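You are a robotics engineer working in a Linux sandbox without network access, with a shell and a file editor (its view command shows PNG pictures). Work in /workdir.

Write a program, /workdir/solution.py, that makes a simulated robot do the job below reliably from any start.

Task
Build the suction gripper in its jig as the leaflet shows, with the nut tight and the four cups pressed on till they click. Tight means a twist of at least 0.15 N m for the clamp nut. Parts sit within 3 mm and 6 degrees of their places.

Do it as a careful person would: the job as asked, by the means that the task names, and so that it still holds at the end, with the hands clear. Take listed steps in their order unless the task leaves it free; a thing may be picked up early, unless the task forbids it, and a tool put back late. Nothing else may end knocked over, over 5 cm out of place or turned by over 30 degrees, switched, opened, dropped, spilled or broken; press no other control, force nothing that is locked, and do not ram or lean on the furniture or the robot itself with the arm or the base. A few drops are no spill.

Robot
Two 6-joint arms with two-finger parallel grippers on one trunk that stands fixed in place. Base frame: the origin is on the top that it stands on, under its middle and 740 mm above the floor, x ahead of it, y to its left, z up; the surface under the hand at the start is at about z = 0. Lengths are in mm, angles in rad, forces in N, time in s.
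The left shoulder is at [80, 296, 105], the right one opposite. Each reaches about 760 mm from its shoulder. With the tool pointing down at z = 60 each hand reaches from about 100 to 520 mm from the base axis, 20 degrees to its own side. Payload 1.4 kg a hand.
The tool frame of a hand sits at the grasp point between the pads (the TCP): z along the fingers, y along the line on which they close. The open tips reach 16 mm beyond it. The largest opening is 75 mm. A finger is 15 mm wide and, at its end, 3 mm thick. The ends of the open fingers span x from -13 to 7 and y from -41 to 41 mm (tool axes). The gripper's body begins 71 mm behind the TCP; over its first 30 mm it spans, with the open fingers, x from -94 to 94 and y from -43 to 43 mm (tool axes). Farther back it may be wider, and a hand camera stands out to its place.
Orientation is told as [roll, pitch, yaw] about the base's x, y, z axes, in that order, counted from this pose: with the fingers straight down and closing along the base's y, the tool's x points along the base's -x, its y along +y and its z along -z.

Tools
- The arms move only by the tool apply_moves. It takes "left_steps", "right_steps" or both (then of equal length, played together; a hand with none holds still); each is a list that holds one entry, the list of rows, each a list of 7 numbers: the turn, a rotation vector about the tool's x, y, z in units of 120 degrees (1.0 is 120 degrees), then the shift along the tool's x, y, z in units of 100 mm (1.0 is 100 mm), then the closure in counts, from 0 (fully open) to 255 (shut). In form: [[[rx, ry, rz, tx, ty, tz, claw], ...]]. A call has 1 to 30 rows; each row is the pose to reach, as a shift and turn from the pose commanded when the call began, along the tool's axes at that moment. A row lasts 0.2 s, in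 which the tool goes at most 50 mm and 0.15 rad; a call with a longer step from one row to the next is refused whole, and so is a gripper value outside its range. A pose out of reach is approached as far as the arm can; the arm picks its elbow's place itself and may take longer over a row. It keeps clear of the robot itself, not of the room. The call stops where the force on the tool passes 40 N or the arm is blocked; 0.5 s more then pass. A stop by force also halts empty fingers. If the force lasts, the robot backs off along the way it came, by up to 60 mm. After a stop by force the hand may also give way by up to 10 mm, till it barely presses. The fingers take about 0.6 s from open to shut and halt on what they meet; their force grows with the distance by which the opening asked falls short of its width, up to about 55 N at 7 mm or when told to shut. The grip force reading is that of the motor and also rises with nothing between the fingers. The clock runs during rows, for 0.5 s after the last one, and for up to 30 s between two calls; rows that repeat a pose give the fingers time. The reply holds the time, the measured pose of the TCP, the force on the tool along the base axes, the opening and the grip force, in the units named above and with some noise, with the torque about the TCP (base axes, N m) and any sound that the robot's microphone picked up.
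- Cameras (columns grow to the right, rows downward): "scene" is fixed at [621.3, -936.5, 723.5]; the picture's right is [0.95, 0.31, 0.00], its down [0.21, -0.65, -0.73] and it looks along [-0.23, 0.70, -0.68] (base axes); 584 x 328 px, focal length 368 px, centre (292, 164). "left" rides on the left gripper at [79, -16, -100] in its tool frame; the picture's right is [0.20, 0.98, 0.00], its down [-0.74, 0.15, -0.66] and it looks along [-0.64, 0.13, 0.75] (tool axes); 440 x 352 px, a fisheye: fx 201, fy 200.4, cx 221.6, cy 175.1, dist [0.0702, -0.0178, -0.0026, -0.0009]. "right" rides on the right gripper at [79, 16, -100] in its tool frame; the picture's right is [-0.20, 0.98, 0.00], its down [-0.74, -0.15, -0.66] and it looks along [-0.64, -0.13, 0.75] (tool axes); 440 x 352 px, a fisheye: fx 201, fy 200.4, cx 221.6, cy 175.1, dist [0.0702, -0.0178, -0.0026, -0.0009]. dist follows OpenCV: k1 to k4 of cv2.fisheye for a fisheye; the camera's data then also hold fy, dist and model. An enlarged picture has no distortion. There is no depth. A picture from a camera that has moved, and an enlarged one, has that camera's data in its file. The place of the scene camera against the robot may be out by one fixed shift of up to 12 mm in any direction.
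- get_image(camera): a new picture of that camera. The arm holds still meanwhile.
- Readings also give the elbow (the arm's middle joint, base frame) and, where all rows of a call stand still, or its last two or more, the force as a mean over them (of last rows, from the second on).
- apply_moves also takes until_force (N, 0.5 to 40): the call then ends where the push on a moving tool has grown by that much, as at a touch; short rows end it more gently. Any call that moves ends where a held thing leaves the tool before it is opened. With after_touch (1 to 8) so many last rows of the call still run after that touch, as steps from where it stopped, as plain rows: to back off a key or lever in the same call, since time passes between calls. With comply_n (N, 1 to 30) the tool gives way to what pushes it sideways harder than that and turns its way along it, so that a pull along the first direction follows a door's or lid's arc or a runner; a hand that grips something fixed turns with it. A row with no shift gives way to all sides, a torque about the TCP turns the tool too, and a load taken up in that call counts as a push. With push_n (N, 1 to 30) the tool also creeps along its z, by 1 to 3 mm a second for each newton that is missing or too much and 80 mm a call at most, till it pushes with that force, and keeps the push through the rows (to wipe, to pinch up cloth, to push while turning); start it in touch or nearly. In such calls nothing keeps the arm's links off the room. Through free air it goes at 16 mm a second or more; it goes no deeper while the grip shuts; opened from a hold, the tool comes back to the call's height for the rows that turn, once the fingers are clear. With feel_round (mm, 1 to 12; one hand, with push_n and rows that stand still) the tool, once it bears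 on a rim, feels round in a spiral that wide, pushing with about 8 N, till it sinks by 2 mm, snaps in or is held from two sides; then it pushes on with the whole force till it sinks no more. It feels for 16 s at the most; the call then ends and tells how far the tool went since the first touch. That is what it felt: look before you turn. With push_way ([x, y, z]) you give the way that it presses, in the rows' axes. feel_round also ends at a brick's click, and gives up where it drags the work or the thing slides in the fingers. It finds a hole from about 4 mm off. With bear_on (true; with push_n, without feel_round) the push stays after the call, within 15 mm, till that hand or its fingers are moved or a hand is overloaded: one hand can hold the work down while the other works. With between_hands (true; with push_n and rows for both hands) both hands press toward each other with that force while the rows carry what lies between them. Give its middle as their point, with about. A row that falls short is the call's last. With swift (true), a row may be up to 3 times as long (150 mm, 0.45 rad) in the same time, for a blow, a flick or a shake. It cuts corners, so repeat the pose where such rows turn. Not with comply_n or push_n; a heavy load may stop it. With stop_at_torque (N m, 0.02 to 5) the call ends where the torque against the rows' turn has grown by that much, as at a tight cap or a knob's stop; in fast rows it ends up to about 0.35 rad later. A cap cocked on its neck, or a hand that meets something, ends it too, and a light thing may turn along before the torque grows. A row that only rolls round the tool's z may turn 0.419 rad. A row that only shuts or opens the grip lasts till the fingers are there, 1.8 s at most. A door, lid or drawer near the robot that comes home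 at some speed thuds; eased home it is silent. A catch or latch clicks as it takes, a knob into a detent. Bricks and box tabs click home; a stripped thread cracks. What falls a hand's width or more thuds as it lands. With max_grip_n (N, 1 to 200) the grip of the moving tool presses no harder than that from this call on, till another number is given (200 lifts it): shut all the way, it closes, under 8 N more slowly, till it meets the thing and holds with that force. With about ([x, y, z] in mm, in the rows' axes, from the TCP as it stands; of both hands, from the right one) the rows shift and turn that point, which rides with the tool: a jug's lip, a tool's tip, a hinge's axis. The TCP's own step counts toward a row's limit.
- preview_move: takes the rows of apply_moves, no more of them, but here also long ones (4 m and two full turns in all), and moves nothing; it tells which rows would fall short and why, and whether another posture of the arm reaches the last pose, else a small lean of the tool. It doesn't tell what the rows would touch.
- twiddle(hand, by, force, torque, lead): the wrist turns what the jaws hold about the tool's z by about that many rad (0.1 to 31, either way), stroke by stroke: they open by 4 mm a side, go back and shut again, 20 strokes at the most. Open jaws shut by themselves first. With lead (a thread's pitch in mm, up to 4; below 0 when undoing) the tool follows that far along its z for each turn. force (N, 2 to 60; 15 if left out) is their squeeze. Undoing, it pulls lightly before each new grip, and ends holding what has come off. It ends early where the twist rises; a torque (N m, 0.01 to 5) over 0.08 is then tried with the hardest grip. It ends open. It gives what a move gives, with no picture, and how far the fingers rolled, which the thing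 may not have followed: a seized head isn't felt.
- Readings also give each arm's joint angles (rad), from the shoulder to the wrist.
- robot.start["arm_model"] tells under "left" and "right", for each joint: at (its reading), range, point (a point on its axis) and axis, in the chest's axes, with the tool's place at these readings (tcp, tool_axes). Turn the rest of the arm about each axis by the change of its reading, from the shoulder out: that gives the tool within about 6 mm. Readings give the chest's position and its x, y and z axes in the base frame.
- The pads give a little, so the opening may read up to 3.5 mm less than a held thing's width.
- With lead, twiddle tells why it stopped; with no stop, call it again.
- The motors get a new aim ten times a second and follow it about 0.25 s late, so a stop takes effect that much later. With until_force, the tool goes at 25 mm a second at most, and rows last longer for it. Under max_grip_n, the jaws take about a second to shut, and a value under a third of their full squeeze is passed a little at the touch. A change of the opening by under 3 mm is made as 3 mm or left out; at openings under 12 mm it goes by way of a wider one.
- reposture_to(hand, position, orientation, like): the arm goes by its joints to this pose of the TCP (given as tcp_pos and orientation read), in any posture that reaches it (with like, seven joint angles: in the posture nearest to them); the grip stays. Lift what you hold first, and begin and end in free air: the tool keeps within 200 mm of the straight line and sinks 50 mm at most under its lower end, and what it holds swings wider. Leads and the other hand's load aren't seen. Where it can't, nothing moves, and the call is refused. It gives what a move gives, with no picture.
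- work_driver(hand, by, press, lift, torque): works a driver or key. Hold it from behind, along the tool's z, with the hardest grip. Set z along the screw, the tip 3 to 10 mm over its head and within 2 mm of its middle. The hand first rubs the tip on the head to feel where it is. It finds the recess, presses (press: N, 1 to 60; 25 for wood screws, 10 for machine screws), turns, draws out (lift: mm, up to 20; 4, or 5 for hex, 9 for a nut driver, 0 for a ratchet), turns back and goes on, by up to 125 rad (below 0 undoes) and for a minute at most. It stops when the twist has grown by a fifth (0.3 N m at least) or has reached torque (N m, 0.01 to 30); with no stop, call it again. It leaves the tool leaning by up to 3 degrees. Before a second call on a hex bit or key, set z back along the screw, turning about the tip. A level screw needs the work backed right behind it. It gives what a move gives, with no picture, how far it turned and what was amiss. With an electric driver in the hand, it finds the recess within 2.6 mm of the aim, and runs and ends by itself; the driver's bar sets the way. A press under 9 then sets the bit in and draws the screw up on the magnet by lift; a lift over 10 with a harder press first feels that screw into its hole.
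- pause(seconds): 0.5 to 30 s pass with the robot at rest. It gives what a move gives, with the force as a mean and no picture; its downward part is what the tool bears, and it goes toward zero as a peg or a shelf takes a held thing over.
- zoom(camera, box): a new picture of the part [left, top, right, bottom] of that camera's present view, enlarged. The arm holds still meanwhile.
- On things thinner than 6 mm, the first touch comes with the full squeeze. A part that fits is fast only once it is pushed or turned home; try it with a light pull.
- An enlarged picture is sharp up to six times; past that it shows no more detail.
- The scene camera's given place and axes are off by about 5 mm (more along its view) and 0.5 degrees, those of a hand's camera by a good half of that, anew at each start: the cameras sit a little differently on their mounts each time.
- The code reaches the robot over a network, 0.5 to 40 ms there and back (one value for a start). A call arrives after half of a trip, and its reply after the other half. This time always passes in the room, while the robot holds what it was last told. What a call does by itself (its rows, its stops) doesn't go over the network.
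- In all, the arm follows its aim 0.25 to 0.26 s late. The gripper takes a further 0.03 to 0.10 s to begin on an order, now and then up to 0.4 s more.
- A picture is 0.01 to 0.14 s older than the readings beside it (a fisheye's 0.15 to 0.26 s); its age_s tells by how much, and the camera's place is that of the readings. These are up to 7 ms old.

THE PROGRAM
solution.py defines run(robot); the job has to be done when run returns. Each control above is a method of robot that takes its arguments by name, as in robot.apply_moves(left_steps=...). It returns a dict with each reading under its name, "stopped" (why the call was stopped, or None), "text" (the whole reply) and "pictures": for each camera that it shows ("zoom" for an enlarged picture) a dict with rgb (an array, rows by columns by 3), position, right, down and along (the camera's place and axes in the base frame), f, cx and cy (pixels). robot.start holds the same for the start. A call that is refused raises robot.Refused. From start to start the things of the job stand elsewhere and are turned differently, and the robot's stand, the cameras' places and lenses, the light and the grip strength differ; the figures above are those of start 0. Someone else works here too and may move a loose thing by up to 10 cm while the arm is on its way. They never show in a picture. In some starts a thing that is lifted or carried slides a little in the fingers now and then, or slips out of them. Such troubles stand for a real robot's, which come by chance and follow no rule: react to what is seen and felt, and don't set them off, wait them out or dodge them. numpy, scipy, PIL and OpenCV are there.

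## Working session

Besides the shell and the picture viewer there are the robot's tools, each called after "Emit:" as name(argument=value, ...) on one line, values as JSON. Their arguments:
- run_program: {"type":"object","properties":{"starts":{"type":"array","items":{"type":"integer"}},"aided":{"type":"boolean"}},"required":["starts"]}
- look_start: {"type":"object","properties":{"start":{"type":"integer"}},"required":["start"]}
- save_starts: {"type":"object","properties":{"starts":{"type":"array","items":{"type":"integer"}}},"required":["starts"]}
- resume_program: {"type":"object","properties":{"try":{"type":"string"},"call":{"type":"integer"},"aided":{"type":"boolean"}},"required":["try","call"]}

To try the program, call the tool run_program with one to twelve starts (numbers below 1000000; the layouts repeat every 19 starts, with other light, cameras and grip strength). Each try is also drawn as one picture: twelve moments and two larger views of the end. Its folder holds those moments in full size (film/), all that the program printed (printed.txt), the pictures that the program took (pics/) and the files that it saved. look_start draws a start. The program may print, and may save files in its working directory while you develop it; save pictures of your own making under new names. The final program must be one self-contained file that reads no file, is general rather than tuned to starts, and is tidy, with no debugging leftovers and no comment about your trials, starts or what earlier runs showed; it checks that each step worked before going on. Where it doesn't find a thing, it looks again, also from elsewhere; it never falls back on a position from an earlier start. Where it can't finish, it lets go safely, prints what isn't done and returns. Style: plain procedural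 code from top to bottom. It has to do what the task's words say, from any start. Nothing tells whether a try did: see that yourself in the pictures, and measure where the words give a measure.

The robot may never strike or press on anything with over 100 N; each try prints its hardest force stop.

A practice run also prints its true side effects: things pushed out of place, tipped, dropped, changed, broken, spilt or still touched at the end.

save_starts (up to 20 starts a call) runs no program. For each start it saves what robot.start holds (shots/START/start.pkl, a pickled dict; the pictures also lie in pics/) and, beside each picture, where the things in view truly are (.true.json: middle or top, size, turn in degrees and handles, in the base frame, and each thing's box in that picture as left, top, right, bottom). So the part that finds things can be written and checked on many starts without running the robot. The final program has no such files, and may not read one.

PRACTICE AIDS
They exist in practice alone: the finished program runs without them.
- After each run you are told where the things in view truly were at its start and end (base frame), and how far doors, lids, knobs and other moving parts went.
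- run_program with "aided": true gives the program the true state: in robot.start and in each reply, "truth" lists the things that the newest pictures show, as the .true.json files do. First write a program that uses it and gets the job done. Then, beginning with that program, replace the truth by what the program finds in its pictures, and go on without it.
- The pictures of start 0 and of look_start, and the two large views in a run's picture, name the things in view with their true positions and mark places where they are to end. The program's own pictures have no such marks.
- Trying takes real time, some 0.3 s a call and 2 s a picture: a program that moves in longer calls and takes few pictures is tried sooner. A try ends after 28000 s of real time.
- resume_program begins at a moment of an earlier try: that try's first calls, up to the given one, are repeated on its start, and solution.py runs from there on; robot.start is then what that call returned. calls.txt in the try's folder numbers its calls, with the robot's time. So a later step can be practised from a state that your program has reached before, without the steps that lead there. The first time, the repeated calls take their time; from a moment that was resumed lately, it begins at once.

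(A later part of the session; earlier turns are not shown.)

```bash
cd /workdir; cat -n src/60_plan.py; cat src/40_arm.py
```

```text
     1	
     2	
     3	# ------------------------------------------------------- choosing how to hold
     4	
     5	PAD = np.array([-0.5, 0, 7.0])  # the middle of the pads' grip, in the tool's axes
     6	TIP = np.array([4.0, 0, 15.0])
     7	ALL_ROUND = np.radians(np.arange(0, 360, 15))
     8	TILTS = np.radians([0, 12, 24, 35, 45, 52])
     9	# the tilt (degrees) and the loss of depth of grips for hard places
    10	STRETCHES = [(-12, 0), (-24, 0), (-36, 0), (-24, 6), (-12, 6), (0, 6), (12, 6), (24, 6), (36, 6), (48, 6), (53, 6), (58, 6)]
    11	
    12	FIRM, SNUG = (2, 1, 4, 0.015, 0.04, 0.02), (0.6, 0.4, 3, 0.005, 0.01, 0.005)
    13	
    14	# width: between the pads; holds: the points to grip; high: points to grip where those can't be reached;
    15	# headings: where the fingers' back edges may point; play: how far a part may shift and turn in the fingers;
    16	# entry: how far above its seat it first meets what takes it; keys: the points that have to meet their mates.
    17	GRIPS = {
    18	    "hub": dict(width=14, holds=[(0, 0, 42)], high=[(0, 0, 52)], headings=ALL_ROUND, play=(2, 1, 4, 0.015, 0.04, 0.07),
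    19	                entry=12.5, keys=[(25, 25, 0), (-25, -25, 0)]),
    20	    "stem": dict(width=10, holds=[(0, 0, 42)], high=[(0, 0, 55)], headings=ALL_ROUND, play=FIRM, entry=12.5, keys=[(0, 0, 0)]),
    21	    "long arm": dict(width=24, holds=[(-23, 0, 13), (23, 0, 13)], headings=[0, np.pi], play=(2, 1, 4, 0.015, 0.06, 0.02),
    22	                     entry=49, keys=[(95, 0, 0), (-95, 0, 0)]),
    23	    "short arm": dict(width=24, holds=[(0, y, 13) for y in (-32, -26, 26, 32)], headings=[np.pi / 2, -np.pi / 2],
    24	                      play=(2, 1, 4, 0.015, 0.06, 0.02), entry=49, keys=[(0, 60, 0), (0, -60, 0)]),
    25	    "ejector": dict(width=48, holds=[(0, 0, 14)], headings=[0, np.pi], play=FIRM, entry=31, keys=[(0, 17, 0), (0, -17, 0)]),
    26	    "nut": dict(width=30, holds=[(0, 0, 14)], headings=ALL_ROUND, play=SNUG, entry=9, keys=[(0, 0, 0)]),
    27	    "spring": dict(width=16, holds=[(0, 0, 15)], high=[(0, 0, 21)], headings=ALL_ROUND, play=SNUG, entry=33, keys=[(0, 0, 0)]),
    28	    "cup": dict(width=40, squeeze=18, give=12, holds=[(0, 0, 22)], high=[(0, 0, 28)], headings=ALL_ROUND,
    29	                play=(2, 1.5, 3, 0.07, 0.1, 0.02), entry=9, keys=[(0, 0, 0)]),
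    30	}
    31	
    32	
    33	def wide_gap(kind):
    34	    return min(GRIPS[kind]["width"] + 17, 75)
    35	
    36	
    37	def narrow_gap(kind):
    38	    return GRIPS[kind]["width"] + 9
    39	
    40	
    41	def grasps(kind):
    42	    """Tool poses in a part's axes, as (class, turn about the part's axis); how awkward each class is; and which are plain.
    43	
    44	    A round part is held alike from all sides, so one class has them all. Only a plain grip will do for seating a part.
    45	    """
    46	    about, poses, awkward = GRIPS[kind], [], []
    47	    groups = [[heading] for heading in about["headings"]] if KINDS[kind]["folds"] else [about["headings"]]
    48	    plain = [(hold, tilt, 0) for hold in about["holds"] for tilt in TILTS]
    49	    rare = [(hold, np.radians(tilt), loss) for hold in about["holds"] + about.get("high", []) for tilt, loss in STRETCHES]
    50	    for (hold, tilt, loss), headings in itertools.product(plain + rare, groups):
    51	        poses.append(shift(*hold) @ turn(2, headings) @ turn(1, -tilt) @ DOWN @ shift(-PAD - [0, 0, loss]))
    52	        awkward.append(((tilt - 0.21) / 0.3) ** 2 + norm(np.array(hold[:2])) / 30 + loss)
    53	    return np.array(poses), np.array(awkward), np.arange(len(poses)) < len(plain) * len(groups)
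    54	
    55	
    56	def effort(hand, tools, gap, hulls, rise=0.0):
    57	    """How hard it is to put the open gripper at each pose, coming from rise (mm) above; inf where it can't be done."""
    58	    flat = tools.reshape(-1, 4, 4)
    59	    q, cost = angles_for(hand, flat), np.full(len(flat), np.inf)
    60	    able = np.flatnonzero(in_range(q, 0.02) & in_range(angles_for(hand, backed(flat, rise))) & (flat[:, 2, 2] < -0.4))
    61	    balls, rooms, own = gripper_balls(hand, gap), np.full(len(flat), 20.0), np.full(len(flat), 20.0)
    62	    for height in (0, 25, 55):
    63	        if len(able):
    64	            poses = backed(flat[able], height)
    65	            room, lowest = clearance(poses, balls, hulls, 20.0)
    66	            angles = angles_for(hand, poses)
    67	            own[able] = np.minimum(own[able], own_room(hand, np.where(np.isnan(angles), q[able], angles), gap))
    68	            rooms[able] = np.minimum(rooms[able], room)
    69	            able = able[(rooms[able] > 1.5) & (own[able] > -4) & (lowest > 1.2)]
    70	    strain = 1.5 * q[able, 4] ** 2 + 0.15 * q[able, 5] ** 2 + 3 * np.maximum(1 - q[able, 2], 0) + 2 * np.maximum(q[able, 2] - 2.3, 0)
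    71	    cost[able] = strain + 5 * np.exp(-np.minimum(rooms, own + 1.5)[able] / 5) + 6 * np.maximum(-own[able], 0)
    72	    return cost.reshape(tools.shape[:-2])
    73	
    74	
    75	def can_press(hand, tools, force):
    76	    """Whether the arm may be ordered so far beyond each pose that it presses down with a force."""
    77	    q = np.nan_to_num(angles_for(hand, tools.reshape(-1, 4, 4)))
    78	    orders = q - force * np.array([jacobian(hand, one)[2] for one in q]) / STIFFNESS
    79	    return (in_range(orders, -0.03) & (own_room(hand, orders, 40) > 0)).reshape(tools.shape[:-2])
    80	
    81	
    82	def seating_effort(thing, tools):
    83	    """How hard it is for the main hand to seat a part with the tool at each pose."""
    84	    main, kind = S["main"], thing["kind"]
    85	    cost = effort(main, tools, narrow_gap(kind), surroundings(main, [thing]), GRIPS[kind]["entry"] + 12)
    86	    if kind == "nut":
    87	        cost[tools[..., 2, 2] > -0.995] = np.inf  # the hand has to turn it about its own axis
    88	    if kind == "cup":
    89	        cost[~can_press(main, tools, 30)] = np.inf
    90	    return cost
    91	
    92	
    93	def twins(kind, T):
    94	    """All the poses in which a part is the same as at T."""
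    95	    folds = KINDS[kind]["folds"]
    96	    return T @ turn(2, np.arange(folds) * 2 * np.pi / folds if folds else ALL_ROUND)
    97	
    98	
    99	def resting_places(thing, count):
   100	    """Poses on free parts of the table at which a part can be set down for a new grip."""
   101	    jig, hulls = S["jig"]["pose"], thing_hulls([thing]) + arm_hulls("left")[:2] + arm_hulls("right")[:2]
   102	    table = things("wall")[0]["pose"]
   103	    spots = np.c_[S["dice"].uniform([60, -560, -np.pi], [520, 560, np.pi], (40 * count, 3))]
   104	    poses = np.array([upright(*place) for place in spots])
   105	    local = moved(inv(table), poses[:, :3, 3])
   106	    reach = norm(poses[:, :2, 3] - S[S["main"]]["base"][:2])
   107	    poses = poses[(local[:, 1] > -740) & (np.abs(local[:, 0] - moved(inv(table), jig[:3, 3])[0]) < 480) & (reach > 170) & (reach < 500)]
   108	    room, _ = clearance(poses, load_balls(thing["kind"], np.eye(4)), hulls, 40.0)
   109	    poses, room = poses[room > 14], room[room > 14]
   110	    return poses[:count], 2 * np.exp(-room[:count] / 20)
   111	
   112	
   113	def plan(thing, seat):
   114	    """The first step of the best way to bring a part to its seat, by way of the table if need be.
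   115	
   116	    Returns the hand, the tool's pose on the part, and where to set it down (None for the seat); or None.
   117	    """
   118	    kind, main = thing["kind"], S["main"]
   119	    tools, awkward, plain = grasps(kind)
   120	    hulls = {hand: surroundings(hand, [thing]) for hand in HANDS}
   121	    taking = {hand: effort(hand, on_table(thing["pose"]) @ tools, wide_gap(kind), hulls[hand])
   122	              + thing["failures"].count(hand) * S["dice"].uniform(0.5, 3, tools.shape[:2]) for hand in HANDS}
   123	    useful = plain | np.any([taking[hand].min(1) < np.inf for hand in HANDS], axis=0)
   124	    tools, awkward, plain, taking = tools[useful], awkward[useful], plain[useful], {hand: taking[hand][useful] for hand in HANDS}
   125	    seating = np.where(plain, seating_effort(thing, twins(kind, seat)[:, None] @ tools[:, 0]).min(0) + awkward, np.inf)
   126	    onward, places = {hand: np.where(hand == main, seating, np.inf) for hand in HANDS}, {hand: [None] * len(tools) for hand in HANDS}
   127	    if (taking[main].min(1) + seating).min() > 5:
   128	        poses, tight = resting_places(thing, 60 if KINDS[kind]["folds"] else 25)
   129	        resting = {hand: effort(hand, poses[:, None, None] @ tools, wide_gap(kind), hulls[hand]).min(2) for hand in HANDS}
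   130	        for _ in range(3 if len(poses) else 0):
   131	            rest = np.min([(resting[hand] + onward[hand]).min(1) for hand in HANDS], axis=0) + tight + 3
   132	            for hand in HANDS:
   133	                through = resting[hand] + rest[:, None] + 0.3 * awkward
   134	                for k in np.flatnonzero(through.min(0) < onward[hand]):
   135	                    onward[hand][k], places[hand][k] = through[:, k].min(), poses[through[:, k].argmin()]
   136	    totals = {hand: taking[hand] + onward[hand][:, None] for hand in HANDS}
   137	    hand = min(HANDS, key=lambda hand: totals[hand].min())
   138	    k, side = np.unravel_index(totals[hand].argmin(), totals[hand].shape)
   139	    log("plan", kind, thing["pose"][:2, 3], hand, "cost", round(totals[hand].min(), 1), "tilt", round(np.degrees(np.pi - lean_of(tools[k, side]))), "to", None if places[hand][k] is None else places[hand][k][:2, 3])  # dev
   140	    return (hand, tools[k, side], places[hand][k]) if totals[hand].min() < np.inf else None


# ---------------------------------------------------- where the hands truly are
# The readings are off by a turn in each joint, the sag of the shoulder, and the seats of the arm and the gripper.

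SAG = 1.8e-5  # rad for each mm of reach
DOUBT = np.r_[[0.06] * 6, 0.5, 20, 20, 6, 0.008, 0.008, 0.02, [8] * 3, [0.01] * 3]
SHOULDER = np.array([0, 1, 0, 0, 0, 0])


def note(reply):
    """Takes in the readings and sounds of a reply."""
    for hand, side in zip(HANDS, (-1, 1)):
        read = np.eye(4)
        read[:3, :3] = Rotation.from_euler("xyz", reply[hand + "_orientation"]).as_matrix()
        read = shift(reply[hand + "_tcp_pos"]) @ read @ DOWN
        q = (np.delete(reply[hand + "_joint angles"], 2) - [0, 0, 0, 0, np.pi / 2, 0]) * [side, 1, 1, 1, side, side]
        rough, weight = forward(hand, q), np.array([20] * 3 + [3000] * 3)
        miss = np.r_[read[:3, 3] - rough[:3, 3], vector(read @ inv(rough))[3:]] * weight
        J = jacobian(hand, q) * weight[:, None]
        S[hand].update(q=q + np.linalg.solve(J.T @ J + 1e6 * np.eye(6), J.T @ miss), gap=reply[hand + "_finger_gap"],
                       force=np.array(reply[hand + "_wrist_force"]), torque=np.array(reply[hand + "_ft_torque"]))
    S["heard"] += " ".join(line for line in reply["text"].splitlines() if not re.match(r"(left|right)(_| joints)|chest |t:", line))
    S["t"] = reply["t"]  # dev
    return reply


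def reach_of(q):
    """How far out the wrist is; the shoulder's load grows with it."""
    return LINKS[1][2] * np.sin(q[..., 1:2]) + LINKS[2][2] * np.sin(q[..., 1:2] + q[..., 2:3] - 0.24)


def true_frames(hand, q=None):
    arm = S[hand]
    q = (arm["q"] if q is None else q) + arm["offsets"]
    frames = [arm["stand"] @ F for F in link_frames(hand, q + arm["sag"] * reach_of(q))]
    return frames[:5] + [frames[5] @ arm["mount"]]


def tool_at(hand, q=None):
    """The true pose of the tool, now or at other angles."""
    return true_frames(hand, q)[5]


def angles_for(hand, T):
    arm = S[hand]
    q = inverse(hand, inv(arm["stand"]) @ T @ inv(arm["mount"]))
    return q - arm["sag"] * reach_of(q) - arm["offsets"]


def adopt(hand, errors):
    arm = S[hand]
    arm.update(errors=errors, offsets=errors[:6], sag=SAG * (1 + errors[6]) * SHOULDER,
               stand=shift(arm["base"]) @ motion(errors[7:13]) @ shift(-arm["base"]),
               mount=arm["told lens"] @ motion(errors[13:]) @ inv(arm["lens"]))


def learn_errors(hand):
    """Fits an arm's errors to its sightings of the jig, and to the heights at which it saw parts stand."""
    arm = S[hand]
    q, seen, weights = (np.array([s[key] for s in arm["sightings"]]) for key in ("q", "seen", "weight"))
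    levels = np.reshape(arm["levels"], (-1, 9))

    def misses(errors):
        adopt(hand, errors)
        off = inv(S["jig"]["pose"]) @ tool_at(hand, q) @ arm["lens"] @ seen
        off = np.c_[off[:, :3, 3], Rotation.from_matrix(off[:, :3, :3]).as_rotvec()]
        up = (tool_at(hand, levels[:, :6]) @ arm["lens"])[:, 2]
        heights = np.sum(up[:, :3] * levels[:, 6:], 1) + up[:, 3]
        return np.r_[np.einsum("nij,ni->nj", weights, off).ravel(), heights / 0.8, errors / DOUBT]

    adopt(hand, least_squares(misses, arm["errors"], x_scale=DOUBT, loss="soft_l1", f_scale=2, max_nfev=25).x)
    S["rms"] = misses(arm["errors"])[:-19].std()  # dev


# ------------------------------------------------------------ keeping clear

FOOT_ZONE = [drum(38, 0, 170), hull(-44, 44, -116, 116, -50, 62, 38), hull(-50, 50, -81, 81, 0, 82, 49)]
MAST_ZONE = [drum(58, -50, 53), drum(25, 0, 100), drum(26, 0, 900, MAST)]
FOREARM = np.array([(0, 0, z, 38) for z in range(-245, 1, 49)] + [(60, 0, -245, 46), (55, 0, -205, 42)], float)


def arm_hulls(hand, q=None):
    F = true_frames(hand, q)
    foot = S[hand]["stand"] @ shift(*S[hand]["base"][:2])
    return [drum(48, 0, 150, foot), hull(-40, 40, -105, 105, 0, 4, frame=foot), drum(42, -264, 45, F[1]),
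            hull(-40, 105, -42, 42, -285, -165, frame=F[2]), drum(38, -245, 40, F[2]), drum(50, -74, 45, F[3]),
            drum(40, -200, -100, F[5] @ shift(-44)), hull(-94, 10, -70, 70, -101, -42, frame=F[5]),
            hull(-45, 7, -55, 55, -42, 16, frame=F[5]), hull(0, 95, -30, 30, -135, -85, frame=F[5])]


def gripper_balls(hand, gap):
    """The gripper as balls (x, y, z, radius) in the tool's axes; those of the fingers are mere points."""
    cuts, balls = np.array(FINGER_CUTS[::-1]), []
    for z in (16, 13.5, 8, 1, -6, -13, -22, -32, -42):
        back, front, recess, thick = (np.interp(z, cuts[:, 0], cuts[:, k]) for k in range(1, 5))
        balls += [(x, side * (gap / 2 + y), z, 0) for x in np.linspace(back, front, 2 + int((front - back) / 14))
                  for y in (recess, thick) for side in (1, -1)]
    for x in np.linspace(-83, -1, 5):
        balls += [(x, y, -55, 14) for y in np.linspace(-1, 1, 5) * (gap / 2 + 19)]
        balls += [(x, y, -82, 20) for y in (-27, 0, 27)]
    camera = S[hand]["lens"][:3, 3]
    balls += [(*(camera + (camera - [-10, 0, -135]) * -k / 5), 13) for k in range(1, 5)]
    return np.array(balls + [(*(camera + [4, 0, -5]), 18), (-44, 0, -125, 40), (-44, 0, -175, 46), (-44, 0, -235, 52)])


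def load_balls(kind, grip):
    """A held part as balls in the tool's axes."""
    balls = []
    for T, half, rounding in KINDS[kind]["hulls"]:
        radius = min(half)
        lines = [np.linspace(radius - h, h - radius, 1 + int(np.ceil(2 * (h - radius) / max(radius, 8)))) for h in half]
        balls += [(*centre, radius) for centre in moved(grip @ T, np.stack(np.meshgrid(*lines), -1).reshape(-1, 3))]
    return np.array(balls)


def thing_hulls(but=()):
    things = [thing for thing in S["things"] if thing["state"] != "held" and not any(thing is b for b in but)]
    return [(thing["pose"] @ T, half, rounding) for thing in things for T, half, rounding in KINDS[thing["kind"]]["hulls"]]


def other_of(hand):
    return HANDS[1 - HANDS.index(hand)]


def obstacles(hand, but=()):
    """The hulls of all that a hand has to keep clear of on its way."""
    other = arm_hulls(other_of(hand))
    return thing_hulls(but) + other[:2] + [(T, half + 15, r + 15) for T, half, r in other[2:]] + arm_hulls(hand)[:2]


def surroundings(hand, but=()):
    """The hulls round a hand at work, the robot's own zone apart; the other arm is taken as parked out of the way."""
    return thing_hulls([*but, *things("mast")]) + [drum(62, 120, 460, shift(*S[other_of(hand)]["base"][:2]))]


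def distances(points, one_hull):
    T, half, rounding = one_hull
    d = np.abs((points - T[:3, 3]) @ T[:3, :3]) - half + [rounding, rounding, 0]
    flat = np.hypot(np.maximum(d[..., 0], 0), np.maximum(d[..., 1], 0)) + np.minimum(np.maximum(d[..., 0], d[..., 1]), 0) - rounding
    return np.hypot(np.maximum(flat, 0), np.maximum(d[..., 2], 0)) + np.minimum(np.maximum(flat, d[..., 2]), 0)


def clearance(tools, balls, hulls, most=30.0):
    """For each tool pose, how far its balls stay from the hulls (up to most), and from the table."""
    points = balls[:, :3] @ tools[:, :3, :3].transpose(0, 2, 1) + tools[:, None, :3, 3]
    middle = np.array([-10, 0, -70])
    middles, extent = tools[:, :3, :3] @ middle + tools[:, :3, 3], (norm(balls[:, :3] - middle) + balls[:, 3]).max()
    lowest, room = (points[..., 2] - balls[:, 3]).min(1), np.full(len(tools), most)
    for one in hulls:
        top = one[0][2, 3] + np.abs(one[0][2, :3]) @ one[1]
        near = np.flatnonzero((distances(middles, one) < extent + room) & (lowest < top + room))
        room[near] = np.minimum(room[near], (distances(points[near], one) - balls[:, 3]).min(1, initial=most))
    return room, lowest


def own_room(hand, q, gap):
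    """For each set of angles, how far the arm stays outside the zone that the robot keeps free round its own body."""
    F, balls = link_frames(hand, q), gripper_balls(hand, gap)
    balls[balls[:, 0] > 25, 3] -= 7  # the robot allows for less of the camera
    feet = [(shift(*S[side]["base"][:2]) @ T, half, rounding) for side in HANDS for T, half, rounding in FOOT_ZONE]
    return np.minimum.reduce([clearance(F[5], balls, feet + MAST_ZONE)[0], clearance(F[2], FOREARM, MAST_ZONE)[0] - 8,
                              clearance(inv(F[1]) @ F[5], balls, [drum(60, -264, 45)])[0]])


def balls_now(hand, gap=None):
    arm = S[hand]
    balls = gripper_balls(hand, max(arm["gap"], gap or 0))
    return np.vstack([balls, load_balls(arm["load"]["kind"], arm["grip"])]) if arm["load"] else balls


def spaced(hand, corners, mm, rad):
    """Joint angles along straight legs between corners, with steps of the tool no longer than given."""
    path = [corners[0]]
    for a, b in zip(corners, corners[1:]):
        T = forward(hand, np.linspace(a, b, 5))
        cosine = (np.einsum("nij,nij->n", T[1:, :3, :3], T[:-1, :3, :3]) - 1) / 2
        steps = 4 * max(norm(np.diff(T[:, :3, 3], axis=0)).max() / mm, np.arccos(np.clip(cosine, -1, 1)).max() / rad)
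        path += list(np.linspace(a, b, 1 + int(np.ceil(max(steps, np.abs(b - a).max() / (1.2 * rad), 1))))[1:])


def way_to(hand, goal, gap=None):
    """Corners of a way through the joints' angles that rises over the small things and keeps clear of the rest."""
    start, balls, hulls = S[hand]["q"], balls_now(hand, gap), obstacles(hand)
    others = hulls[:-2]

    def is_clear(corners):
        path = spaced(hand, corners, 12, 0.08)
        tools = tool_at(hand, path)
        room, lowest = clearance(tools, balls, hulls)
        gone = np.r_[0, np.cumsum(norm(np.diff(tools[:, :3, 3], axis=0)))]
        aside = [norm(tools[:, :2, 3] - tools[end, :2, 3]) for end in (0, -1)]
        wanted = np.minimum.reduce([room[0] - 2 + 0.1 * gone, room[-1] - 2 + 0.1 * (gone[-1] - gone), np.full(len(path), 22)])
        height = np.minimum.reduce([lowest[0] - 4 + 0.5 * aside[0], lowest[-1] - 4 + 0.5 * aside[1], np.full(len(path), 92)])
        if (room < wanted).any() or (lowest < height).any():
            return False
        own = np.minimum(own_room(hand, path, max(S[hand]["gap"], gap or 0)), clearance(true_frames(hand, path)[2], FOREARM, others)[0])
        return own.min() >= min(own[0] - 1, own[-1] - 1, 3)

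    def lifted(q, lift, fold):
        return np.clip(q + np.array([0, -lift - fold, fold, 0, 0, 0]), Q_LOW, Q_HIGH)

    ways = [[start, goal]]
    for lift, fold in itertools.product((0.08, 0.16, 0.3, 0.5), (0, 0.3, 0.7)):
        a, b = lifted(start, lift, fold), lifted(goal, lift, fold)
        ways += [[start, a, goal], [start, b, goal], [start, a, b, goal]]
    ways.sort(key=lambda way: np.abs(np.diff(way, axis=0) * [1, 1.5, 1.2, 0.6, 0.5, 0.5]).max(1).sum() + 0.05 * len(way))
    for _ in range(150):
        lift, fold = S["dice"].uniform(0.05, 0.5, 2), S["dice"].uniform(-0.2, 0.8, 2)
        middle = np.clip((start + goal) / 2 + S["dice"].normal([0, -0.6, 0.2, 0, 0, 0], [0.4, 0.3, 0.4, 0.3, 0.3, 0.6]), Q_LOW, Q_HIGH)
        ways.append([start, lifted(start, lift[0], fold[0]), middle, lifted(goal, lift[1], fold[1]), goal])
    return next((way for way in ways if is_clear(np.array(way))), None)


# ------------------------------------------------------------------- moving

STIFFNESS = np.array([80, 80, 80, 10, 10, 10]) * 1000  # N mm for each rad
FRICTION = np.array([[9, 0, 14, 20, 17, 14], [9, 0, 20, 23, 17, 14]]) / 1000


def lag(q, way):
    """How far friction holds each joint behind its order, going forward (1) or back (-1)."""
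    load = np.maximum(reach_of(q), 180) * SHOULDER / 1e6
    return way * np.where(way > 0, FRICTION[0] + 65 * load, FRICTION[1] + 90 * load)


def claw_for(gap):
    return int(np.clip(round(255 * (1 - gap / 75)), 0, 255))


def reset_aim(hand):
    """Orders the arm to where it is, so that its commanded pose is known again."""
    arm = S[hand]
    T = forward(hand, arm["q"])
    angles = Rotation.from_matrix((T @ DOWN)[:3, :3]).as_euler("xyz")
    arm["aim"] = arm["q"]
    with contextlib.suppress(S["robot"].Refused):  # an arm that has stopped short of its own body is ordered there already
        note(S["robot"].reposture_to(hand=hand, position=T[:3, 3].tolist(), orientation=angles.tolist()))


def send(hand, orders, gap=None, **options):
    """Plays joint orders as rows; gap is the opening asked. Returns False where a call was cut short."""
    arm = S[hand]
    if gap is not None:
        arm["claw"] = claw_for(gap)
    orders = spaced(hand, [arm["aim"], *np.clip(orders, Q_LOW - 0.03, Q_HIGH + 0.03)], 46, 0.14)[1:]
    for rows in np.array_split(orders, -(-len(orders) // 30)):
        steps = [vector(step) for step in inv(forward(hand, arm["aim"])) @ forward(hand, rows)]
        steps = [[*(v[3:] / np.radians(120)), *(v[:3] / 100), arm["claw"]] for v in steps]
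        before = len(S["heard"])
        reply = note(S["robot"].apply_moves(**{hand + "_steps": [steps]}, **options))
        arm["aim"] = rows[-1]
        data("send", hand, rows, arm["q"], arm["force"], arm["gap"])  # dev
        if re.sub(r"stops so far: \d+(, the hardest at \d+ N)?", "", S["heard"][before:]).strip(): log("HEARD", S["heard"][before:])  # dev
        if "commanded pose is now the measured one" in S["heard"][before:]:
            arm["aim"] = arm["q"]
            return False
        if reply["stopped"] or re.search("short|out of reach", S["heard"][before:]) or np.abs(arm["q"] - arm["aim"]).max() > 0.07:
            log("RESYNC", reply["stopped"], (arm["q"] - arm["aim"]) * 1000)  # dev
            reset_aim(hand)
            return False
    return True


def follow(hand, path, gap=None, lead=0.0, **options):
    """Moves along a path of joint angles, leading each joint by its friction, and comes to rest at the end."""
    led = path[1:] + lag(path[1:], np.tanh(np.diff(path, axis=0) * max(len(path) - 1, 1) / 0.004))
    done = send(hand, np.array([*led, led[-1], path[-1]]) + lead, gap, **options)
    if not options and np.abs(S[hand]["q"] - path[-1]).max() > 0.022:
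        note(S["robot"].pause(seconds=0.6))  # a stretched arm may still be on its way
    return done


def travel(hand, goal, gap=None):
    """Goes to joint angles by a clear way. Returns whether it got there."""
    way = way_to(hand, goal, gap)
    if way is None: log("no way", hand, S[hand]["q"], goal)  # dev
    return way is not None and follow(hand, spaced(hand, way, 38, 0.115), gap)


def glide(hand, T, gap=None, step=15.0):
    """Goes to a tool pose in a straight line, as nearly as the joints allow."""
    now = tool_at(hand)
    way = vector(inv(now) @ T)
    count = int(np.ceil(max(norm(way[:3]) / step, norm(way[3:]) / 0.08, 1)))
    path = angles_for(hand, np.array([between(now, T, k / count) for k in range(1, count + 1)]))
    path = np.clip(path[~np.isnan(path).any(1)], Q_LOW - 0.02, Q_HIGH + 0.02)
    return len(path) > 0 and follow(hand, np.vstack([S[hand]["q"], path]), gap)


def lowered(hand, q, depth):
    """The angles at which the shoulder alone has lowered the tool by depth."""
    return q - depth * SHOULDER / jacobian(hand, q)[2, 1]


def sink(hand, depth):
    """Lowers the tool by the shoulder alone, so that no other joint slips."""
    q = S[hand]["q"]
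    path = np.linspace(q, lowered(hand, q, depth), 2 + int(abs(depth) / 3))[1:]
    led = path + lag(path, SHOULDER * np.sign(depth))
    return send(hand, [*led, led[-1], path[-1]])


def bearing(hand, point, force, twist=0.0):
    """How far the orders have to lead the joints for a point of the tool to press with a force and twist (N mm)."""
    J = jacobian(hand, S[hand]["q"])
    torque = np.cross(tool_at(hand)[:3, :3] @ point, force) + [0, 0, twist]
    return np.r_[force, torque] @ J / STIFFNESS


def wiggle(hand, point, push, side, twist=0.0):
    """Presses a point of the tool down while a side force goes round, which shakes a part down a chamfer."""
    q, angles = S[hand]["q"], np.arange(16) * np.pi / 4
    down = q + lag(q, SHOULDER) + bearing(hand, point, [0, 0, -push])
    rows = [down + bearing(hand, point, [side * np.cos(a), side * np.sin(a), 0], twist * np.sin(1.5 * a)) for a in angles]
    return send(hand, [down, *rows, down, down])


def miss_of(hand, T, points):
    """How far points of the tool will be from their places at T, once it has sunk to that height."""
    drop = tool_at(hand)[2, 3] - T[2, 3]
    then = tool_at(hand, lowered(hand, S[hand]["q"], drop))
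    return max(norm(moved(then, points) - moved(T, points)).max(), 25 * norm(vector(inv(then) @ T)[3:]))


def settle(hand, T, height, tolerance, points, rounds=5):
    """Brings the tool to where it has only to sink by height to be at T. Returns how far it will miss.

    It makes the same short descent again and again and corrects its aim each time.
    All joints turn in that descent, so none sticks, and it ends nearly alike each time.
    """
    arm, goal = S[hand], angles_for(hand, T)
    if np.isnan(goal).any():
        return np.inf
    goal, run = lowered(hand, goal, -height), np.array([0.016, 0.03, 0.016, 0, 0, 0.025])
    J = jacobian(hand, goal)[:2]
    run[3:5] = np.clip(np.linalg.lstsq(J[:, 3:5], -J @ run, rcond=None)[0], -0.05, 0.05)
    trace = []  # dev
    for attempt in range(rounds):
        end = goal + arm["bias"]
        back, ramp = end - run + lag(end, -np.sign(run)), np.linspace(end - run, end, 6) + lag(end, np.sign(run))
        send(hand, [(arm["q"] + 2 * back) / 3, back, *ramp, ramp[-1], end])
        arm["bias"] = np.clip(arm["bias"] + (goal - arm["q"]) * max(0.8 - 0.2 * attempt, 0.45), -0.02, 0.02)
        trace.append(round(float(miss_of(hand, T, points)), 1))  # dev
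        if miss_of(hand, T, points) < tolerance * (1 + 0.15 * attempt):
            break
    log("   settle", trace, arm["bias"] * 1000)  # dev
    return miss_of(hand, T, points)


def backing(tools):
    """The way in which a tool leaves a part, for each mm of height: straight up, or along its fingers if it is tipped backward."""
    return np.where(tools[..., 2, :1] > 0.05, tools[..., :3, 2] / tools[..., 2, 2:3], [0, 0, 1])


def backed(tools, height):
    poses = tools.copy()
    poses[..., :3, 3] += height * backing(tools)
    return poses


def above(hand, T, height, gap):
    """A tool pose this much over T; where the arm can't be there, it is tipped or shifted a little."""
    outward, poses = turn(2, np.arctan2(*(T[:2, 3] - S[hand]["base"][:2])[::-1])), []
    for tip, out in ((0, 0), (0.1, 0), (0, -10), (0, 10), (0.2, 0), (0, -25), (0, 25), (0.3, 0), (0, -45), (0, 45), (0.2, 30), (0.45, 0)):
        P = shift(out * outward[:3, 0]) @ backed(T, height)
        P[:3, :3] = (outward @ turn(1, -tip) @ inv(outward) @ T)[:3, :3]
        poses.append(P)
    q = angles_for(hand, np.array(poses))
    able = in_range(q) * (1 + (own_room(hand, np.nan_to_num(q), gap) > 0))
    return poses[able.argmax()]
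```

```bash
cd /workdir; cat -n src/70_handle.py
```

```text
     1	
     2	
     3	# ------------------------------------------------------------ handling parts
     4	
     5	ASIDE = [(0, 0)] + [(r * np.cos(2.4 * k), r * np.sin(2.4 * k)) for k, r in enumerate(np.linspace(1.1, 2, 4))]
     6	THREAD = 7.5  # how far the nut has to be screwed down
     7	
     8	
     9	def middle_of(thing):
    10	    return moved(thing["pose"], KINDS[thing["kind"]]["middle"])
    11	
    12	
    13	def rest_of(T):
    14	    """How a thing at T rests on the table, wherever that is."""
    15	    return shift(-T[0, 3], -T[1, 3]) @ T
    16	
    17	
    18	def relocate(hand, picture, thing, reach):
    19	    """Fits a loose part near where it was last seen; returns whether it is there."""
    20	    kind, hiding = thing["kind"], bodies(hand, but=[thing])
    21	    standing, share, T = refit(picture, kind, on_table(thing["pose"]), hiding, reach)
    22	    log("   relocate", kind, round(float(standing), 2), round(float(share), 2), T[:3, 3] - thing["pose"][:3, 3], round(wrap(yaw_of(T) - yaw_of(thing["pose"])), 3), round(picture["f"]))  # dev
    23	    if reach > 20 or share < 0.6: show(kind, picture, [(KINDS[kind]["shape"], T)], hiding)  # dev
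    24	    there = share > 0.55 or (kind == "spring" and standing > 0.3 and scale_at(picture, T[:3, 3]) < 2)
    25	    if there:
    26	        thing["pose"] = T
    27	    return there
    28	
    29	
    30	def relocate_leaflet(hand, picture):
    31	    """Corrects the leaflet's place, if enough of it shows."""
    32	    leaflet = things("leaflet")[0]
    33	    px = scale_at(picture, leaflet["pose"][:3, 3])
    34	    T, share, count, _ = fit_pose([picture], KINDS["leaflet"]["shape"], leaflet["pose"], [3, 5, 0.5, 0.002, 0.002, 0.005],
    35	                                  bodies(hand, but=[leaflet]), np.geomspace(np.clip(20 * px, 6, 25), 3, 5))
    36	    if share > 0.7 and count > 30:
    37	        log("   leaflet", round(float(share), 2), count, milli(inv(leaflet["pose"]) @ T))  # dev
    38	        leaflet["pose"] = on_table(T)
    39	
    40	
    41	def review(hand, target):
    42	    """Checks the part under the hand and those round it, which may have been moved. Returns whether it was found."""
    43	    picture = peek(hand, middle_of(target), 140)
    44	    relocate_leaflet(hand, picture)
    45	    for thing in sorted(things(state="loose"), key=lambda thing: norm(middle_of(thing) - middle_of(target))):
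    46	        kind, old = thing["kind"], thing["pose"]
    47	        marks = pixels(picture, corners_of(kind, old))
    48	        shown = sampled(open_view(picture, bodies(hand, but=[thing])), marks).mean() > 0.6
    49	        if thing is target or (shown and norm(middle_of(thing) - middle_of(target)) < 130):
    50	            if not relocate(hand, picture, thing, 18):
    51	                found = spot(hand, picture, kind, old[:2, 3], 125, 1, [thing])
    52	                log("   lost", kind, [T[:2, 3] - old[:2, 3] for T in found])  # dev
    53	                if found:
    54	                    thing["pose"] = found[0]
    55	                elif thing is target:
    56	                    return False
    57	    return True
    58	
    59	
    60	def measure(hand, thing):
    61	    """Takes a close-up of a loose part; returns whether it shows.
    62	
    63	    Its size in the picture tells how far off it is, and so how high over the table the arm truly is.
    64	    """
    65	    arm, kind = S[hand], thing["kind"]
    66	    picture = peek(hand, corners_of(kind, thing["pose"]), 16)
    67	    if not relocate(hand, picture, thing, 21):
    68	        return False
    69	    rough = "rough" in KINDS[kind]
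    70	    T, share, _, _ = fit_pose([picture], KINDS[kind]["shape"], on_table(thing["pose"]) if rough else thing["pose"],
    71	                              [4, 4, 0.7 if rough else 4, 0.004, 0.004, 0.05], bodies(hand, but=[thing]), [], shift(middle_of(thing)),
    72	                              finish=narrowing(picture, kind, thing["pose"], 1.6 if rough else 1.3))
    73	    log("   measure", kind, round(float(share), 2), T[:3, 3] - thing["pose"][:3, 3], "z", round(T[2, 3], 2))  # dev
    74	    show("measure " + kind, picture, [(KINDS[kind]["shape"], T)], bodies(hand, but=[thing]))  # dev
    75	    if share > 0.6:
    76	        seen = inv(picture["pose"]) @ T
    77	        if not rough:
    78	            arm["levels"].append([*arm["q"], *seen[:3, 3]])
    79	            learn_errors(hand)
    80	        T = tool_at(hand) @ arm["lens"] @ seen
    81	        thing["pose"] = shift(0, 0, np.clip(T[2, 3], -3, 3)) @ on_table(T)
    82	    return True
    83	
    84	
    85	def holding(hand):
    86	    arm = S[hand]
    87	    about = arm["load"] and GRIPS[arm["load"]["kind"]]
    88	    return bool(about) and -5 - about.get("give", 0) < arm["gap"] + 1.5 - about["width"] < 5
    89	
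    90	
    91	def set_gap(hand, gap, squeeze=200):
    92	    """Opens or shuts the fingers; a soft squeeze takes its time."""
    93	    for _ in range(6):
    94	        before = S[hand]["gap"]
    95	        send(hand, [S[hand]["q"]] * (2 if squeeze == 200 else 5), gap, max_grip_n=squeeze)
    96	        if squeeze == 200 or abs(S[hand]["gap"] - before) < 0.5:
    97	            break
    98	
    99	
   100	def rise(hand, height):
   101	    return glide(hand, above(hand, tool_at(hand), height, S[hand]["gap"]))
   102	
   103	
   104	def approach(hand, thing, grasp, gap):
   105	    """Holds the hand over a loose part and measures that. Returns whether the tool can go to grasp, in the part's axes."""
   106	    known = thing["pose"]
   107	    if not go_to(hand, angles_for(hand, above(hand, known @ grasp, 108 - (known @ grasp)[2, 3], gap)), gap):
   108	        return False
   109	    if not (review(hand, thing) and measure(hand, thing)):
   110	        forget(thing)
   111	        return False
   112	    thing["pose"] = nearest_twin(thing["kind"], thing["pose"], known)
   113	    T = thing["pose"] @ grasp
   114	    if norm(T[:2, 3] - (known @ grasp)[:2, 3]) > 25 or effort(hand, on_table(thing["pose"]) @ grasp, gap, surroundings(hand, [thing])) == np.inf:
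   115	        return False
   116	    glide(hand, above(hand, T, 108 - T[2, 3], gap))
   117	    return True
   118	
   119	
   120	def grab(hand, thing, grasp):
   121	    """Comes down on a part, shuts the fingers and lifts it. Returns whether it is held."""
   122	    arm, kind, T = S[hand], thing["kind"], thing["pose"] @ grasp
   123	    glide(hand, above(hand, T, 10, wide_gap(kind)))
   124	    if settle(hand, T, 3, 1.2, PAD[None], rounds=4) > 5:
   125	        log("NOT THERE")  # dev
   126	        rise(hand, 80)
   127	        return False
   128	    sink(hand, tool_at(hand)[2, 3] - T[2, 3])
   129	    seen = inv(tool_at(hand)) @ thing["pose"]  # dev
   130	    set_gap(hand, 0, GRIPS[kind].get("squeeze", 200))
   131	    arm["load"], thing["state"] = thing, "held"
   132	    arm["grip"] = arm["taken"] = squared(kind, inv(tool_at(hand)) @ thing["pose"])
   133	    log("   closed", arm["gap"], milli(seen @ grasp), milli(arm["grip"] @ grasp))  # dev
   134	    if holding(hand):
   135	        rise(hand, 40)
   136	    if not holding(hand):
   137	        log("   NOT HELD", arm["gap"])  # dev
   138	        arm["load"], thing["state"] = None, "loose"
   139	        set_gap(hand, wide_gap(kind))
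   140	        rise(hand, 60)
   141	    return holding(hand)
   142	
   143	
   144	def rake(thing):
   145	    """Draws an arm that lies too far off nearer, with the shut fingertips in the hole at one end. Returns whether there was a way."""
   146	    hand = min(HANDS, key=lambda hand: norm(thing["pose"][:2, 3] - S[hand]["base"][:2]))
   147	    holes, hulls = GRIPS[thing["kind"]]["keys"], surroundings(hand, [thing])
   148	    choices = np.array(list(itertools.product(range(2), np.radians(np.arange(0, 360, 5)), np.radians([20, 35, 48, 54, 59, 64]), np.arange(-1.6, 1.7, 0.4))))
   149	    hole, heading, tilt, roll = choices.T
   150	    tools = np.array([shift(x, y, 13) for x, y, _ in holes])[hole.astype(int)] @ turn(2, heading) @ turn(1, -tilt) @ DOWN @ turn(2, roll) @ shift(-TIP)
   151	    cost = effort(hand, on_table(thing["pose"]) @ tools, 0, hulls) + np.abs(roll) + tilt
   152	    if cost.min() == np.inf or not approach(hand, thing, tools[cost.argmin()], 0):
   153	        return cost.min() < np.inf
   154	    T = thing["pose"] @ tools[cost.argmin()]
   155	    inward = unit((S[hand]["base"] - T[:3, 3]) * [1, 1, 0])
   156	    pulls = [moved(turn(2, angle), 110 * inward) for angle in (0, 0.3, -0.3, 0.6, -0.6)]
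   157	    pull = max(pulls, key=lambda pull: clearance(np.array([shift(k * pull) @ thing["pose"] for k in (0.25, 0.5, 0.75, 1)]),
   158	                                                 load_balls(thing["kind"], np.eye(4)), hulls, 15.0)[0].min())
   159	    glide(hand, above(hand, T, 14, 0))
   160	    settle(hand, shift(-inward) @ T, 5, 1.2, TIP[None], rounds=4)
   161	    sink(hand, 5)
   162	    path = angles_for(hand, np.array([shift(k * pull) @ T for k in np.linspace(0.03, 1, 25)]))
   163	    follow(hand, np.vstack([S[hand]["q"], path[in_range(path)]]), lead=bearing(hand, TIP, [0, 0, -2]))
   164	    log("   raked", moved(tool_at(hand), TIP) - moved(T, TIP), S[hand]["force"])  # dev
   165	    rise(hand, 90)
   166	    thing["pose"] = shift(0.7 * pull) @ thing["pose"]
   167	    review(hand, thing)
   168	    return True
   169	
   170	
   171	def squared(kind, grip):
   172	    """A part's pose in the tool's axes after the pads have centred it and turned it square to themselves."""
   173	    own = moved(inv(grip), PAD)
   174	    closing = grip[1, :3] * [1, 1, 0]
   175	    if len(GRIPS[kind]["headings"]) == 2:
   176	        closing = np.round(closing)
   177	    closing = unit(closing)
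   178	    pivot = moved(grip, own - closing * (own @ closing))
   179	    R = motion([0, 0, 0, *np.cross(grip[:3, :3] @ closing, [0, 1, 0])])
   180	    return shift(pivot * [1, 0, 1]) @ R @ shift(-pivot) @ grip
   181	
   182	
   183	def let_go(hand, state, pose):
   184	    """Opens the fingers and lifts them clear of the part, which is now at pose."""
   185	    arm, thing = S[hand], S[hand]["load"]
   186	    set_gap(hand, narrow_gap(thing["kind"]))
   187	    arm["load"] = None
   188	    thing.update(state=state, pose=pose)
   189	    rise(hand, max(corners_of(thing["kind"], pose)[:, 2].max() + 32 - tool_at(hand)[2, 3], 25))
   190	    reset_aim(hand)
   191	
   192	
   193	def put(hand, place):
   194	    """Sets the held part down on the table."""
   195	    arm, kind = S[hand], S[hand]["load"]["kind"]
   196	    places = twins(kind, place)
   197	    cost = effort(hand, shift(0, 0, 3) @ places @ inv(arm["grip"]), wide_gap(kind), surroundings(hand))
   198	    place = places[cost.argmin()]
   199	    if cost.min() == np.inf or not go_to(hand, angles_for(hand, above(hand, place @ inv(arm["grip"]), 60, arm["gap"]))) or not holding(hand):
   200	        return False
   201	    check_grip(hand, peek(hand, corners_of(kind, tool_at(hand) @ arm["grip"]), 25))
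   202	    T = place @ inv(arm["grip"])
   203	    glide(hand, above(hand, T, 4, arm["gap"]))
   204	    glide(hand, shift(0, 0, -2) @ T, step=3)
   205	    log("   put", milli(inv(T @ arm["grip"]) @ tool_at(hand) @ arm["grip"]))  # dev
   206	    let_go(hand, "loose", on_table(tool_at(hand) @ arm["grip"]))
   207	    return True
   208	
   209	
   210	def built_shape():
   211	    jig = S["jig"]["pose"]
   212	    return KINDS["jig"]["shape"] + [part for thing in things(state="built") if thing["kind"] != "spring"
   213	                                    for part in placed(KINDS[thing["kind"]]["shape"], inv(jig) @ thing["pose"])]
   214	
   215	
   216	def check_grip(hand, picture):
   217	    """Measures how the held part sits in the fingers. Returns whether it was seen well.
   218	
   219	    Unless the picture clearly shows that it has slid or turned, it still sits nearly as it was taken.
   220	    """
   221	    arm, kind, tool = S[hand], S[hand]["load"]["kind"], tool_at(hand)
   222	    hiding, known, shape = bodies(hand, but=[arm["load"]]), tool @ arm["taken"], KINDS[kind]["shape"]
   223	    pad, play = shift(moved(tool, PAD)) @ turn(2, np.arctan2(-tool[0, 1], tool[1, 1])), np.array(GRIPS[kind]["play"])
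   224	    depths = np.arange(3, corners_of(kind, known)[:, 2].max() - moved(tool, TIP)[2], 3)
   225	    turns = [pad @ turn(axis, k * play[3 + axis]) @ inv(pad) for axis in np.flatnonzero(play[3:] > 0.05) for k in (1, -1, 2, -2)]
   226	    coarse = fit_pose([picture], shape, known, play, hiding, narrowing(picture, kind, known, 4), pad)[0]
   227	    slid, merit = known, 0.0
   228	    for start in [tool @ arm["grip"], coarse, *np.array([shift(0, 0, -depth) for depth in (*depths, -3, -6)] + turns) @ known]:
   229	        if merit < 0.7:
   230	            fit = fit_pose([picture], shape, start, play, hiding, [], pad, finish=narrowing(picture, kind, known, 2.5))
   231	            slid, merit = fit[:2] if fit[1] > merit + 0.1 else (slid, merit)
   232	    T, share, _, _ = fit_pose([picture], shape, known, [0.25, 0.15, 0.25, 0.002, 0.003, 0.003], hiding, [], pad,
   233	                              0.5 * vector(inv(pad) @ slid @ inv(known) @ pad), finish=narrowing(picture, kind, known, 1.3))
   234	    log("   loose", round(float(merit), 2), milli(inv(pad) @ slid @ inv(known) @ pad))  # dev
   235	    S["loose"] = merit, share, milli(inv(pad) @ slid @ inv(known) @ pad)  # dev
   236	    if merit > max(share + 0.15, 0.5):
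   237	        log("SLID", kind, round(float(share), 2), round(float(merit), 2), milli(inv(pad) @ slid @ inv(known) @ pad))  # dev
   238	        T, share, arm["taken"] = slid, merit, inv(tool) @ nearest_twin(kind, slid, known)
   239	    log("   in hand", round(float(share), 2), milli(inv(pad) @ T @ inv(known) @ pad), round(picture["f"]))  # dev
   240	    if share > 0.5:
   241	        arm["grip"] = inv(tool) @ nearest_twin(kind, T, known)
   242	    return share > 0.5
   243	
   244	
   245	def seat_in(hand, picture, seat):
   246	    """Measures the jig, with what is built in it, in a picture. Returns the seat as this arm now sees it."""
   247	    jig, px = S["jig"]["pose"], scale_at(picture, seat[:3, 3])
   248	    hiding = bodies(hand, but=[S["jig"], *[thing for thing in things(state="built") if thing["kind"] != "spring"]])
   249	    seen, share, count, doubt = fit_pose([picture], built_shape(), jig, [2, 2, 0.7, 0.003, 0.003, 0.006], hiding,
   250	                                         [max(3 * px, 5), max(1.5 * px, 4)], shift(seat[:3, 3]), finish=[max(px, 3), 2.5])
   251	    log("   jig", round(float(share), 2), count, milli(inv(shift(seat[:3, 3])) @ seen @ inv(jig) @ shift(seat[:3, 3])), np.sqrt(np.diag(doubt))[:3])  # dev
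   252	    S["seen"] = seen  # dev
   253	    return seen @ inv(jig) @ seat if share > 0.4 and count > 15 else seat
   254	
   255	
   256	def aim_at(hand, seat):
   257	    """Measures the held part and the jig in one picture. Returns the seat as this arm now sees it."""
   258	    arm, kind = S[hand], S[hand]["load"]["kind"]
   259	    picture = peek(hand, np.vstack([corners_of(kind, tool_at(hand) @ arm["grip"]), moved(seat, GRIPS[kind]["keys"])]), 14)
   260	    check_grip(hand, picture)
   261	    seen = seat_in(hand, picture, seat)
   262	    show("aim " + kind, picture, [(built_shape(), S["seen"]), (KINDS[kind]["shape"], tool_at(hand) @ arm["grip"])], [(fingers(arm["gap"]), tool_at(hand))])  # dev
   263	    return seen
   264	
   265	
   266	def inspect(hand, thing):
   267	    """Looks at a part that has been let go in its seat. Returns how far it stands over that; None if it doesn't show there."""
   268	    kind, seat = thing["kind"], thing["pose"]
   269	    for margin in (25, 50, 80):
   270	        picture = peek(hand, corners_of(kind, seat), margin)
   271	        seen, hiding, best = seat_in(hand, picture, seat), bodies(hand, but=[thing]), (None, 0.0)
   272	        for height in [0, -2, *np.arange(3, GRIPS[kind]["entry"] + 1, 3)]:
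   273	            if best[1] < 0.7:
   274	                fit = fit_pose([picture], KINDS[kind]["shape"], shift(0, 0, height) @ seen, [1, 1, 2, 0.01, 0.01, 0.02], hiding, [],
   275	                               finish=narrowing(picture, kind, seen, 2.5))
   276	                best = fit[:2] if fit[1] > best[1] + 0.15 else best
   277	        if best[1] > 0: log("   inspect", kind, round(float(best[1]), 2), milli(inv(seen) @ best[0]))  # dev
   278	        show("inspect " + kind, picture, [(KINDS[kind]["shape"], best[0] if best[1] else seen)], hiding)  # dev
   279	        if best[1] > 0.5 and ((inv(seen) @ best[0])[2, 3] < 3 or margin == 80):
   280	            return (inv(seen) @ best[0])[2, 3]
   281	        rise(hand, 15)
   282	    return None
   283	
   284	
   285	def over(hand, seat):
   286	    """Where the held part is, in the axes of its seat."""
   287	    return inv(seat) @ tool_at(hand) @ S[hand]["grip"]
   288	
   289	
   290	def line_up(hand, seat, aside):
   291	    """Holds the part just over its seat, so that sinking brings it to the mouth.
   292	
   293	    Returns the seat as the arm sees it; None if the part is gone or can't be brought there.
   294	    """
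   295	    arm, about = S[hand], GRIPS[S[hand]["load"]["kind"]]
   296	    for look in range(4):
   297	        if not holding(hand):
   298	            return None
   299	        seen = aim_at(hand, seat)
   300	        meeting, keys = shift(*aside, about["entry"] - 0.5) @ seen @ inv(arm["grip"]), moved(arm["grip"], about["keys"])
   301	        log("   miss", round(miss_of(hand, meeting, keys), 2))  # dev
   302	        if look == 3 or (look and miss_of(hand, meeting, keys) < 0.5 + 0.2 * look):
   303	            break
   304	        if look == 0:
   305	            glide(hand, shift(0, 0, 12) @ meeting, step=8)
   306	        settle(hand, meeting, 7, 0.5, keys)
   307	    log("   hover", milli(over(hand, seen)), arm["force"])  # dev
   308	    return seen if miss_of(hand, meeting, keys) < 2.5 else None
   309	
   310	
   311	def work_down(hand, seen, height):
   312	    """Lets the part down to a height over its seat, shaking it where it catches. Returns whether it got there."""
   313	    sides = [1.3, 2.0, 2.6]
   314	    while holding(hand) and norm(over(hand, seen)[:2, 3]) < 6:
   315	        before = over(hand, seen)[2, 3]
   316	        if before <= height or not sides:
   317	            return before <= height
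   318	        wiggle(hand, S[hand]["grip"][:3, 3], 2.5, sides[0], 150)
   319	        log("   wiggled", milli(over(hand, seen)), S[hand]["force"])  # dev
   320	        if over(hand, seen)[2, 3] > before - 1:
   321	            sides.pop(0)
   322	    return False
   323	
   324	
   325	def lower_in(hand, seen):
   326	    """Lowers a part that is lined up. Returns whether it is home, or for the nut, on its thread."""
   327	    arm, kind = S[hand], S[hand]["load"]["kind"]
   328	    entry = GRIPS[kind]["entry"]
   329	    sink(hand, over(hand, seen)[2, 3] - entry + 6)
   330	    log("   sunk", milli(over(hand, seen)), arm["force"])  # dev
   331	    if kind == "nut":
   332	        wiggle(hand, arm["grip"][:3, 3], 2.5, 1.3, 150)
   333	        log("   wiggled", milli(over(hand, seen)), arm["force"])  # dev
   334	        return abs(over(hand, seen)[2, 3] - THREAD) < 2.5 and norm(over(hand, seen)[:2, 3]) < 4
   335	    if not work_down(hand, seen, entry - 4):
   336	        return False
   337	    glide(hand, shift(0, 0, -3) @ seen @ inv(arm["grip"]), step=4)
   338	    log("   down", milli(over(hand, seen)), arm["force"])  # dev
   339	    return work_down(hand, seen, 3.5 if kind == "cup" else 2)
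   340	
   341	
   342	def insert(hand, seat):
   343	    """Puts the held part into its seat. Returns the seat as the arm sees it, if the part is home."""
   344	    arm, kind = S[hand], S[hand]["load"]["kind"]
   345	    entry = GRIPS[kind]["entry"]
   346	    cost = seating_effort(arm["load"], shift(0, 0, 3) @ twins(kind, seat) @ inv(arm["grip"]))
   347	    seat = twins(kind, seat)[cost.argmin()]
   348	    if cost.min() == np.inf or not go_to(hand, angles_for(hand, above(hand, shift(0, 0, entry) @ seat @ inv(arm["grip"]), 30, arm["gap"]))):
   349	        return None
   350	    for aside in ASIDE:
   351	        seen = line_up(hand, seat, aside)
   352	        if seen is None or lower_in(hand, seen):
   353	            return seen
   354	        log("RETRY", kind)  # dev
   355	        glide(hand, shift(0, 0, entry + 15 - over(hand, seen)[2, 3]) @ tool_at(hand), step=8)
   356	    return None
```

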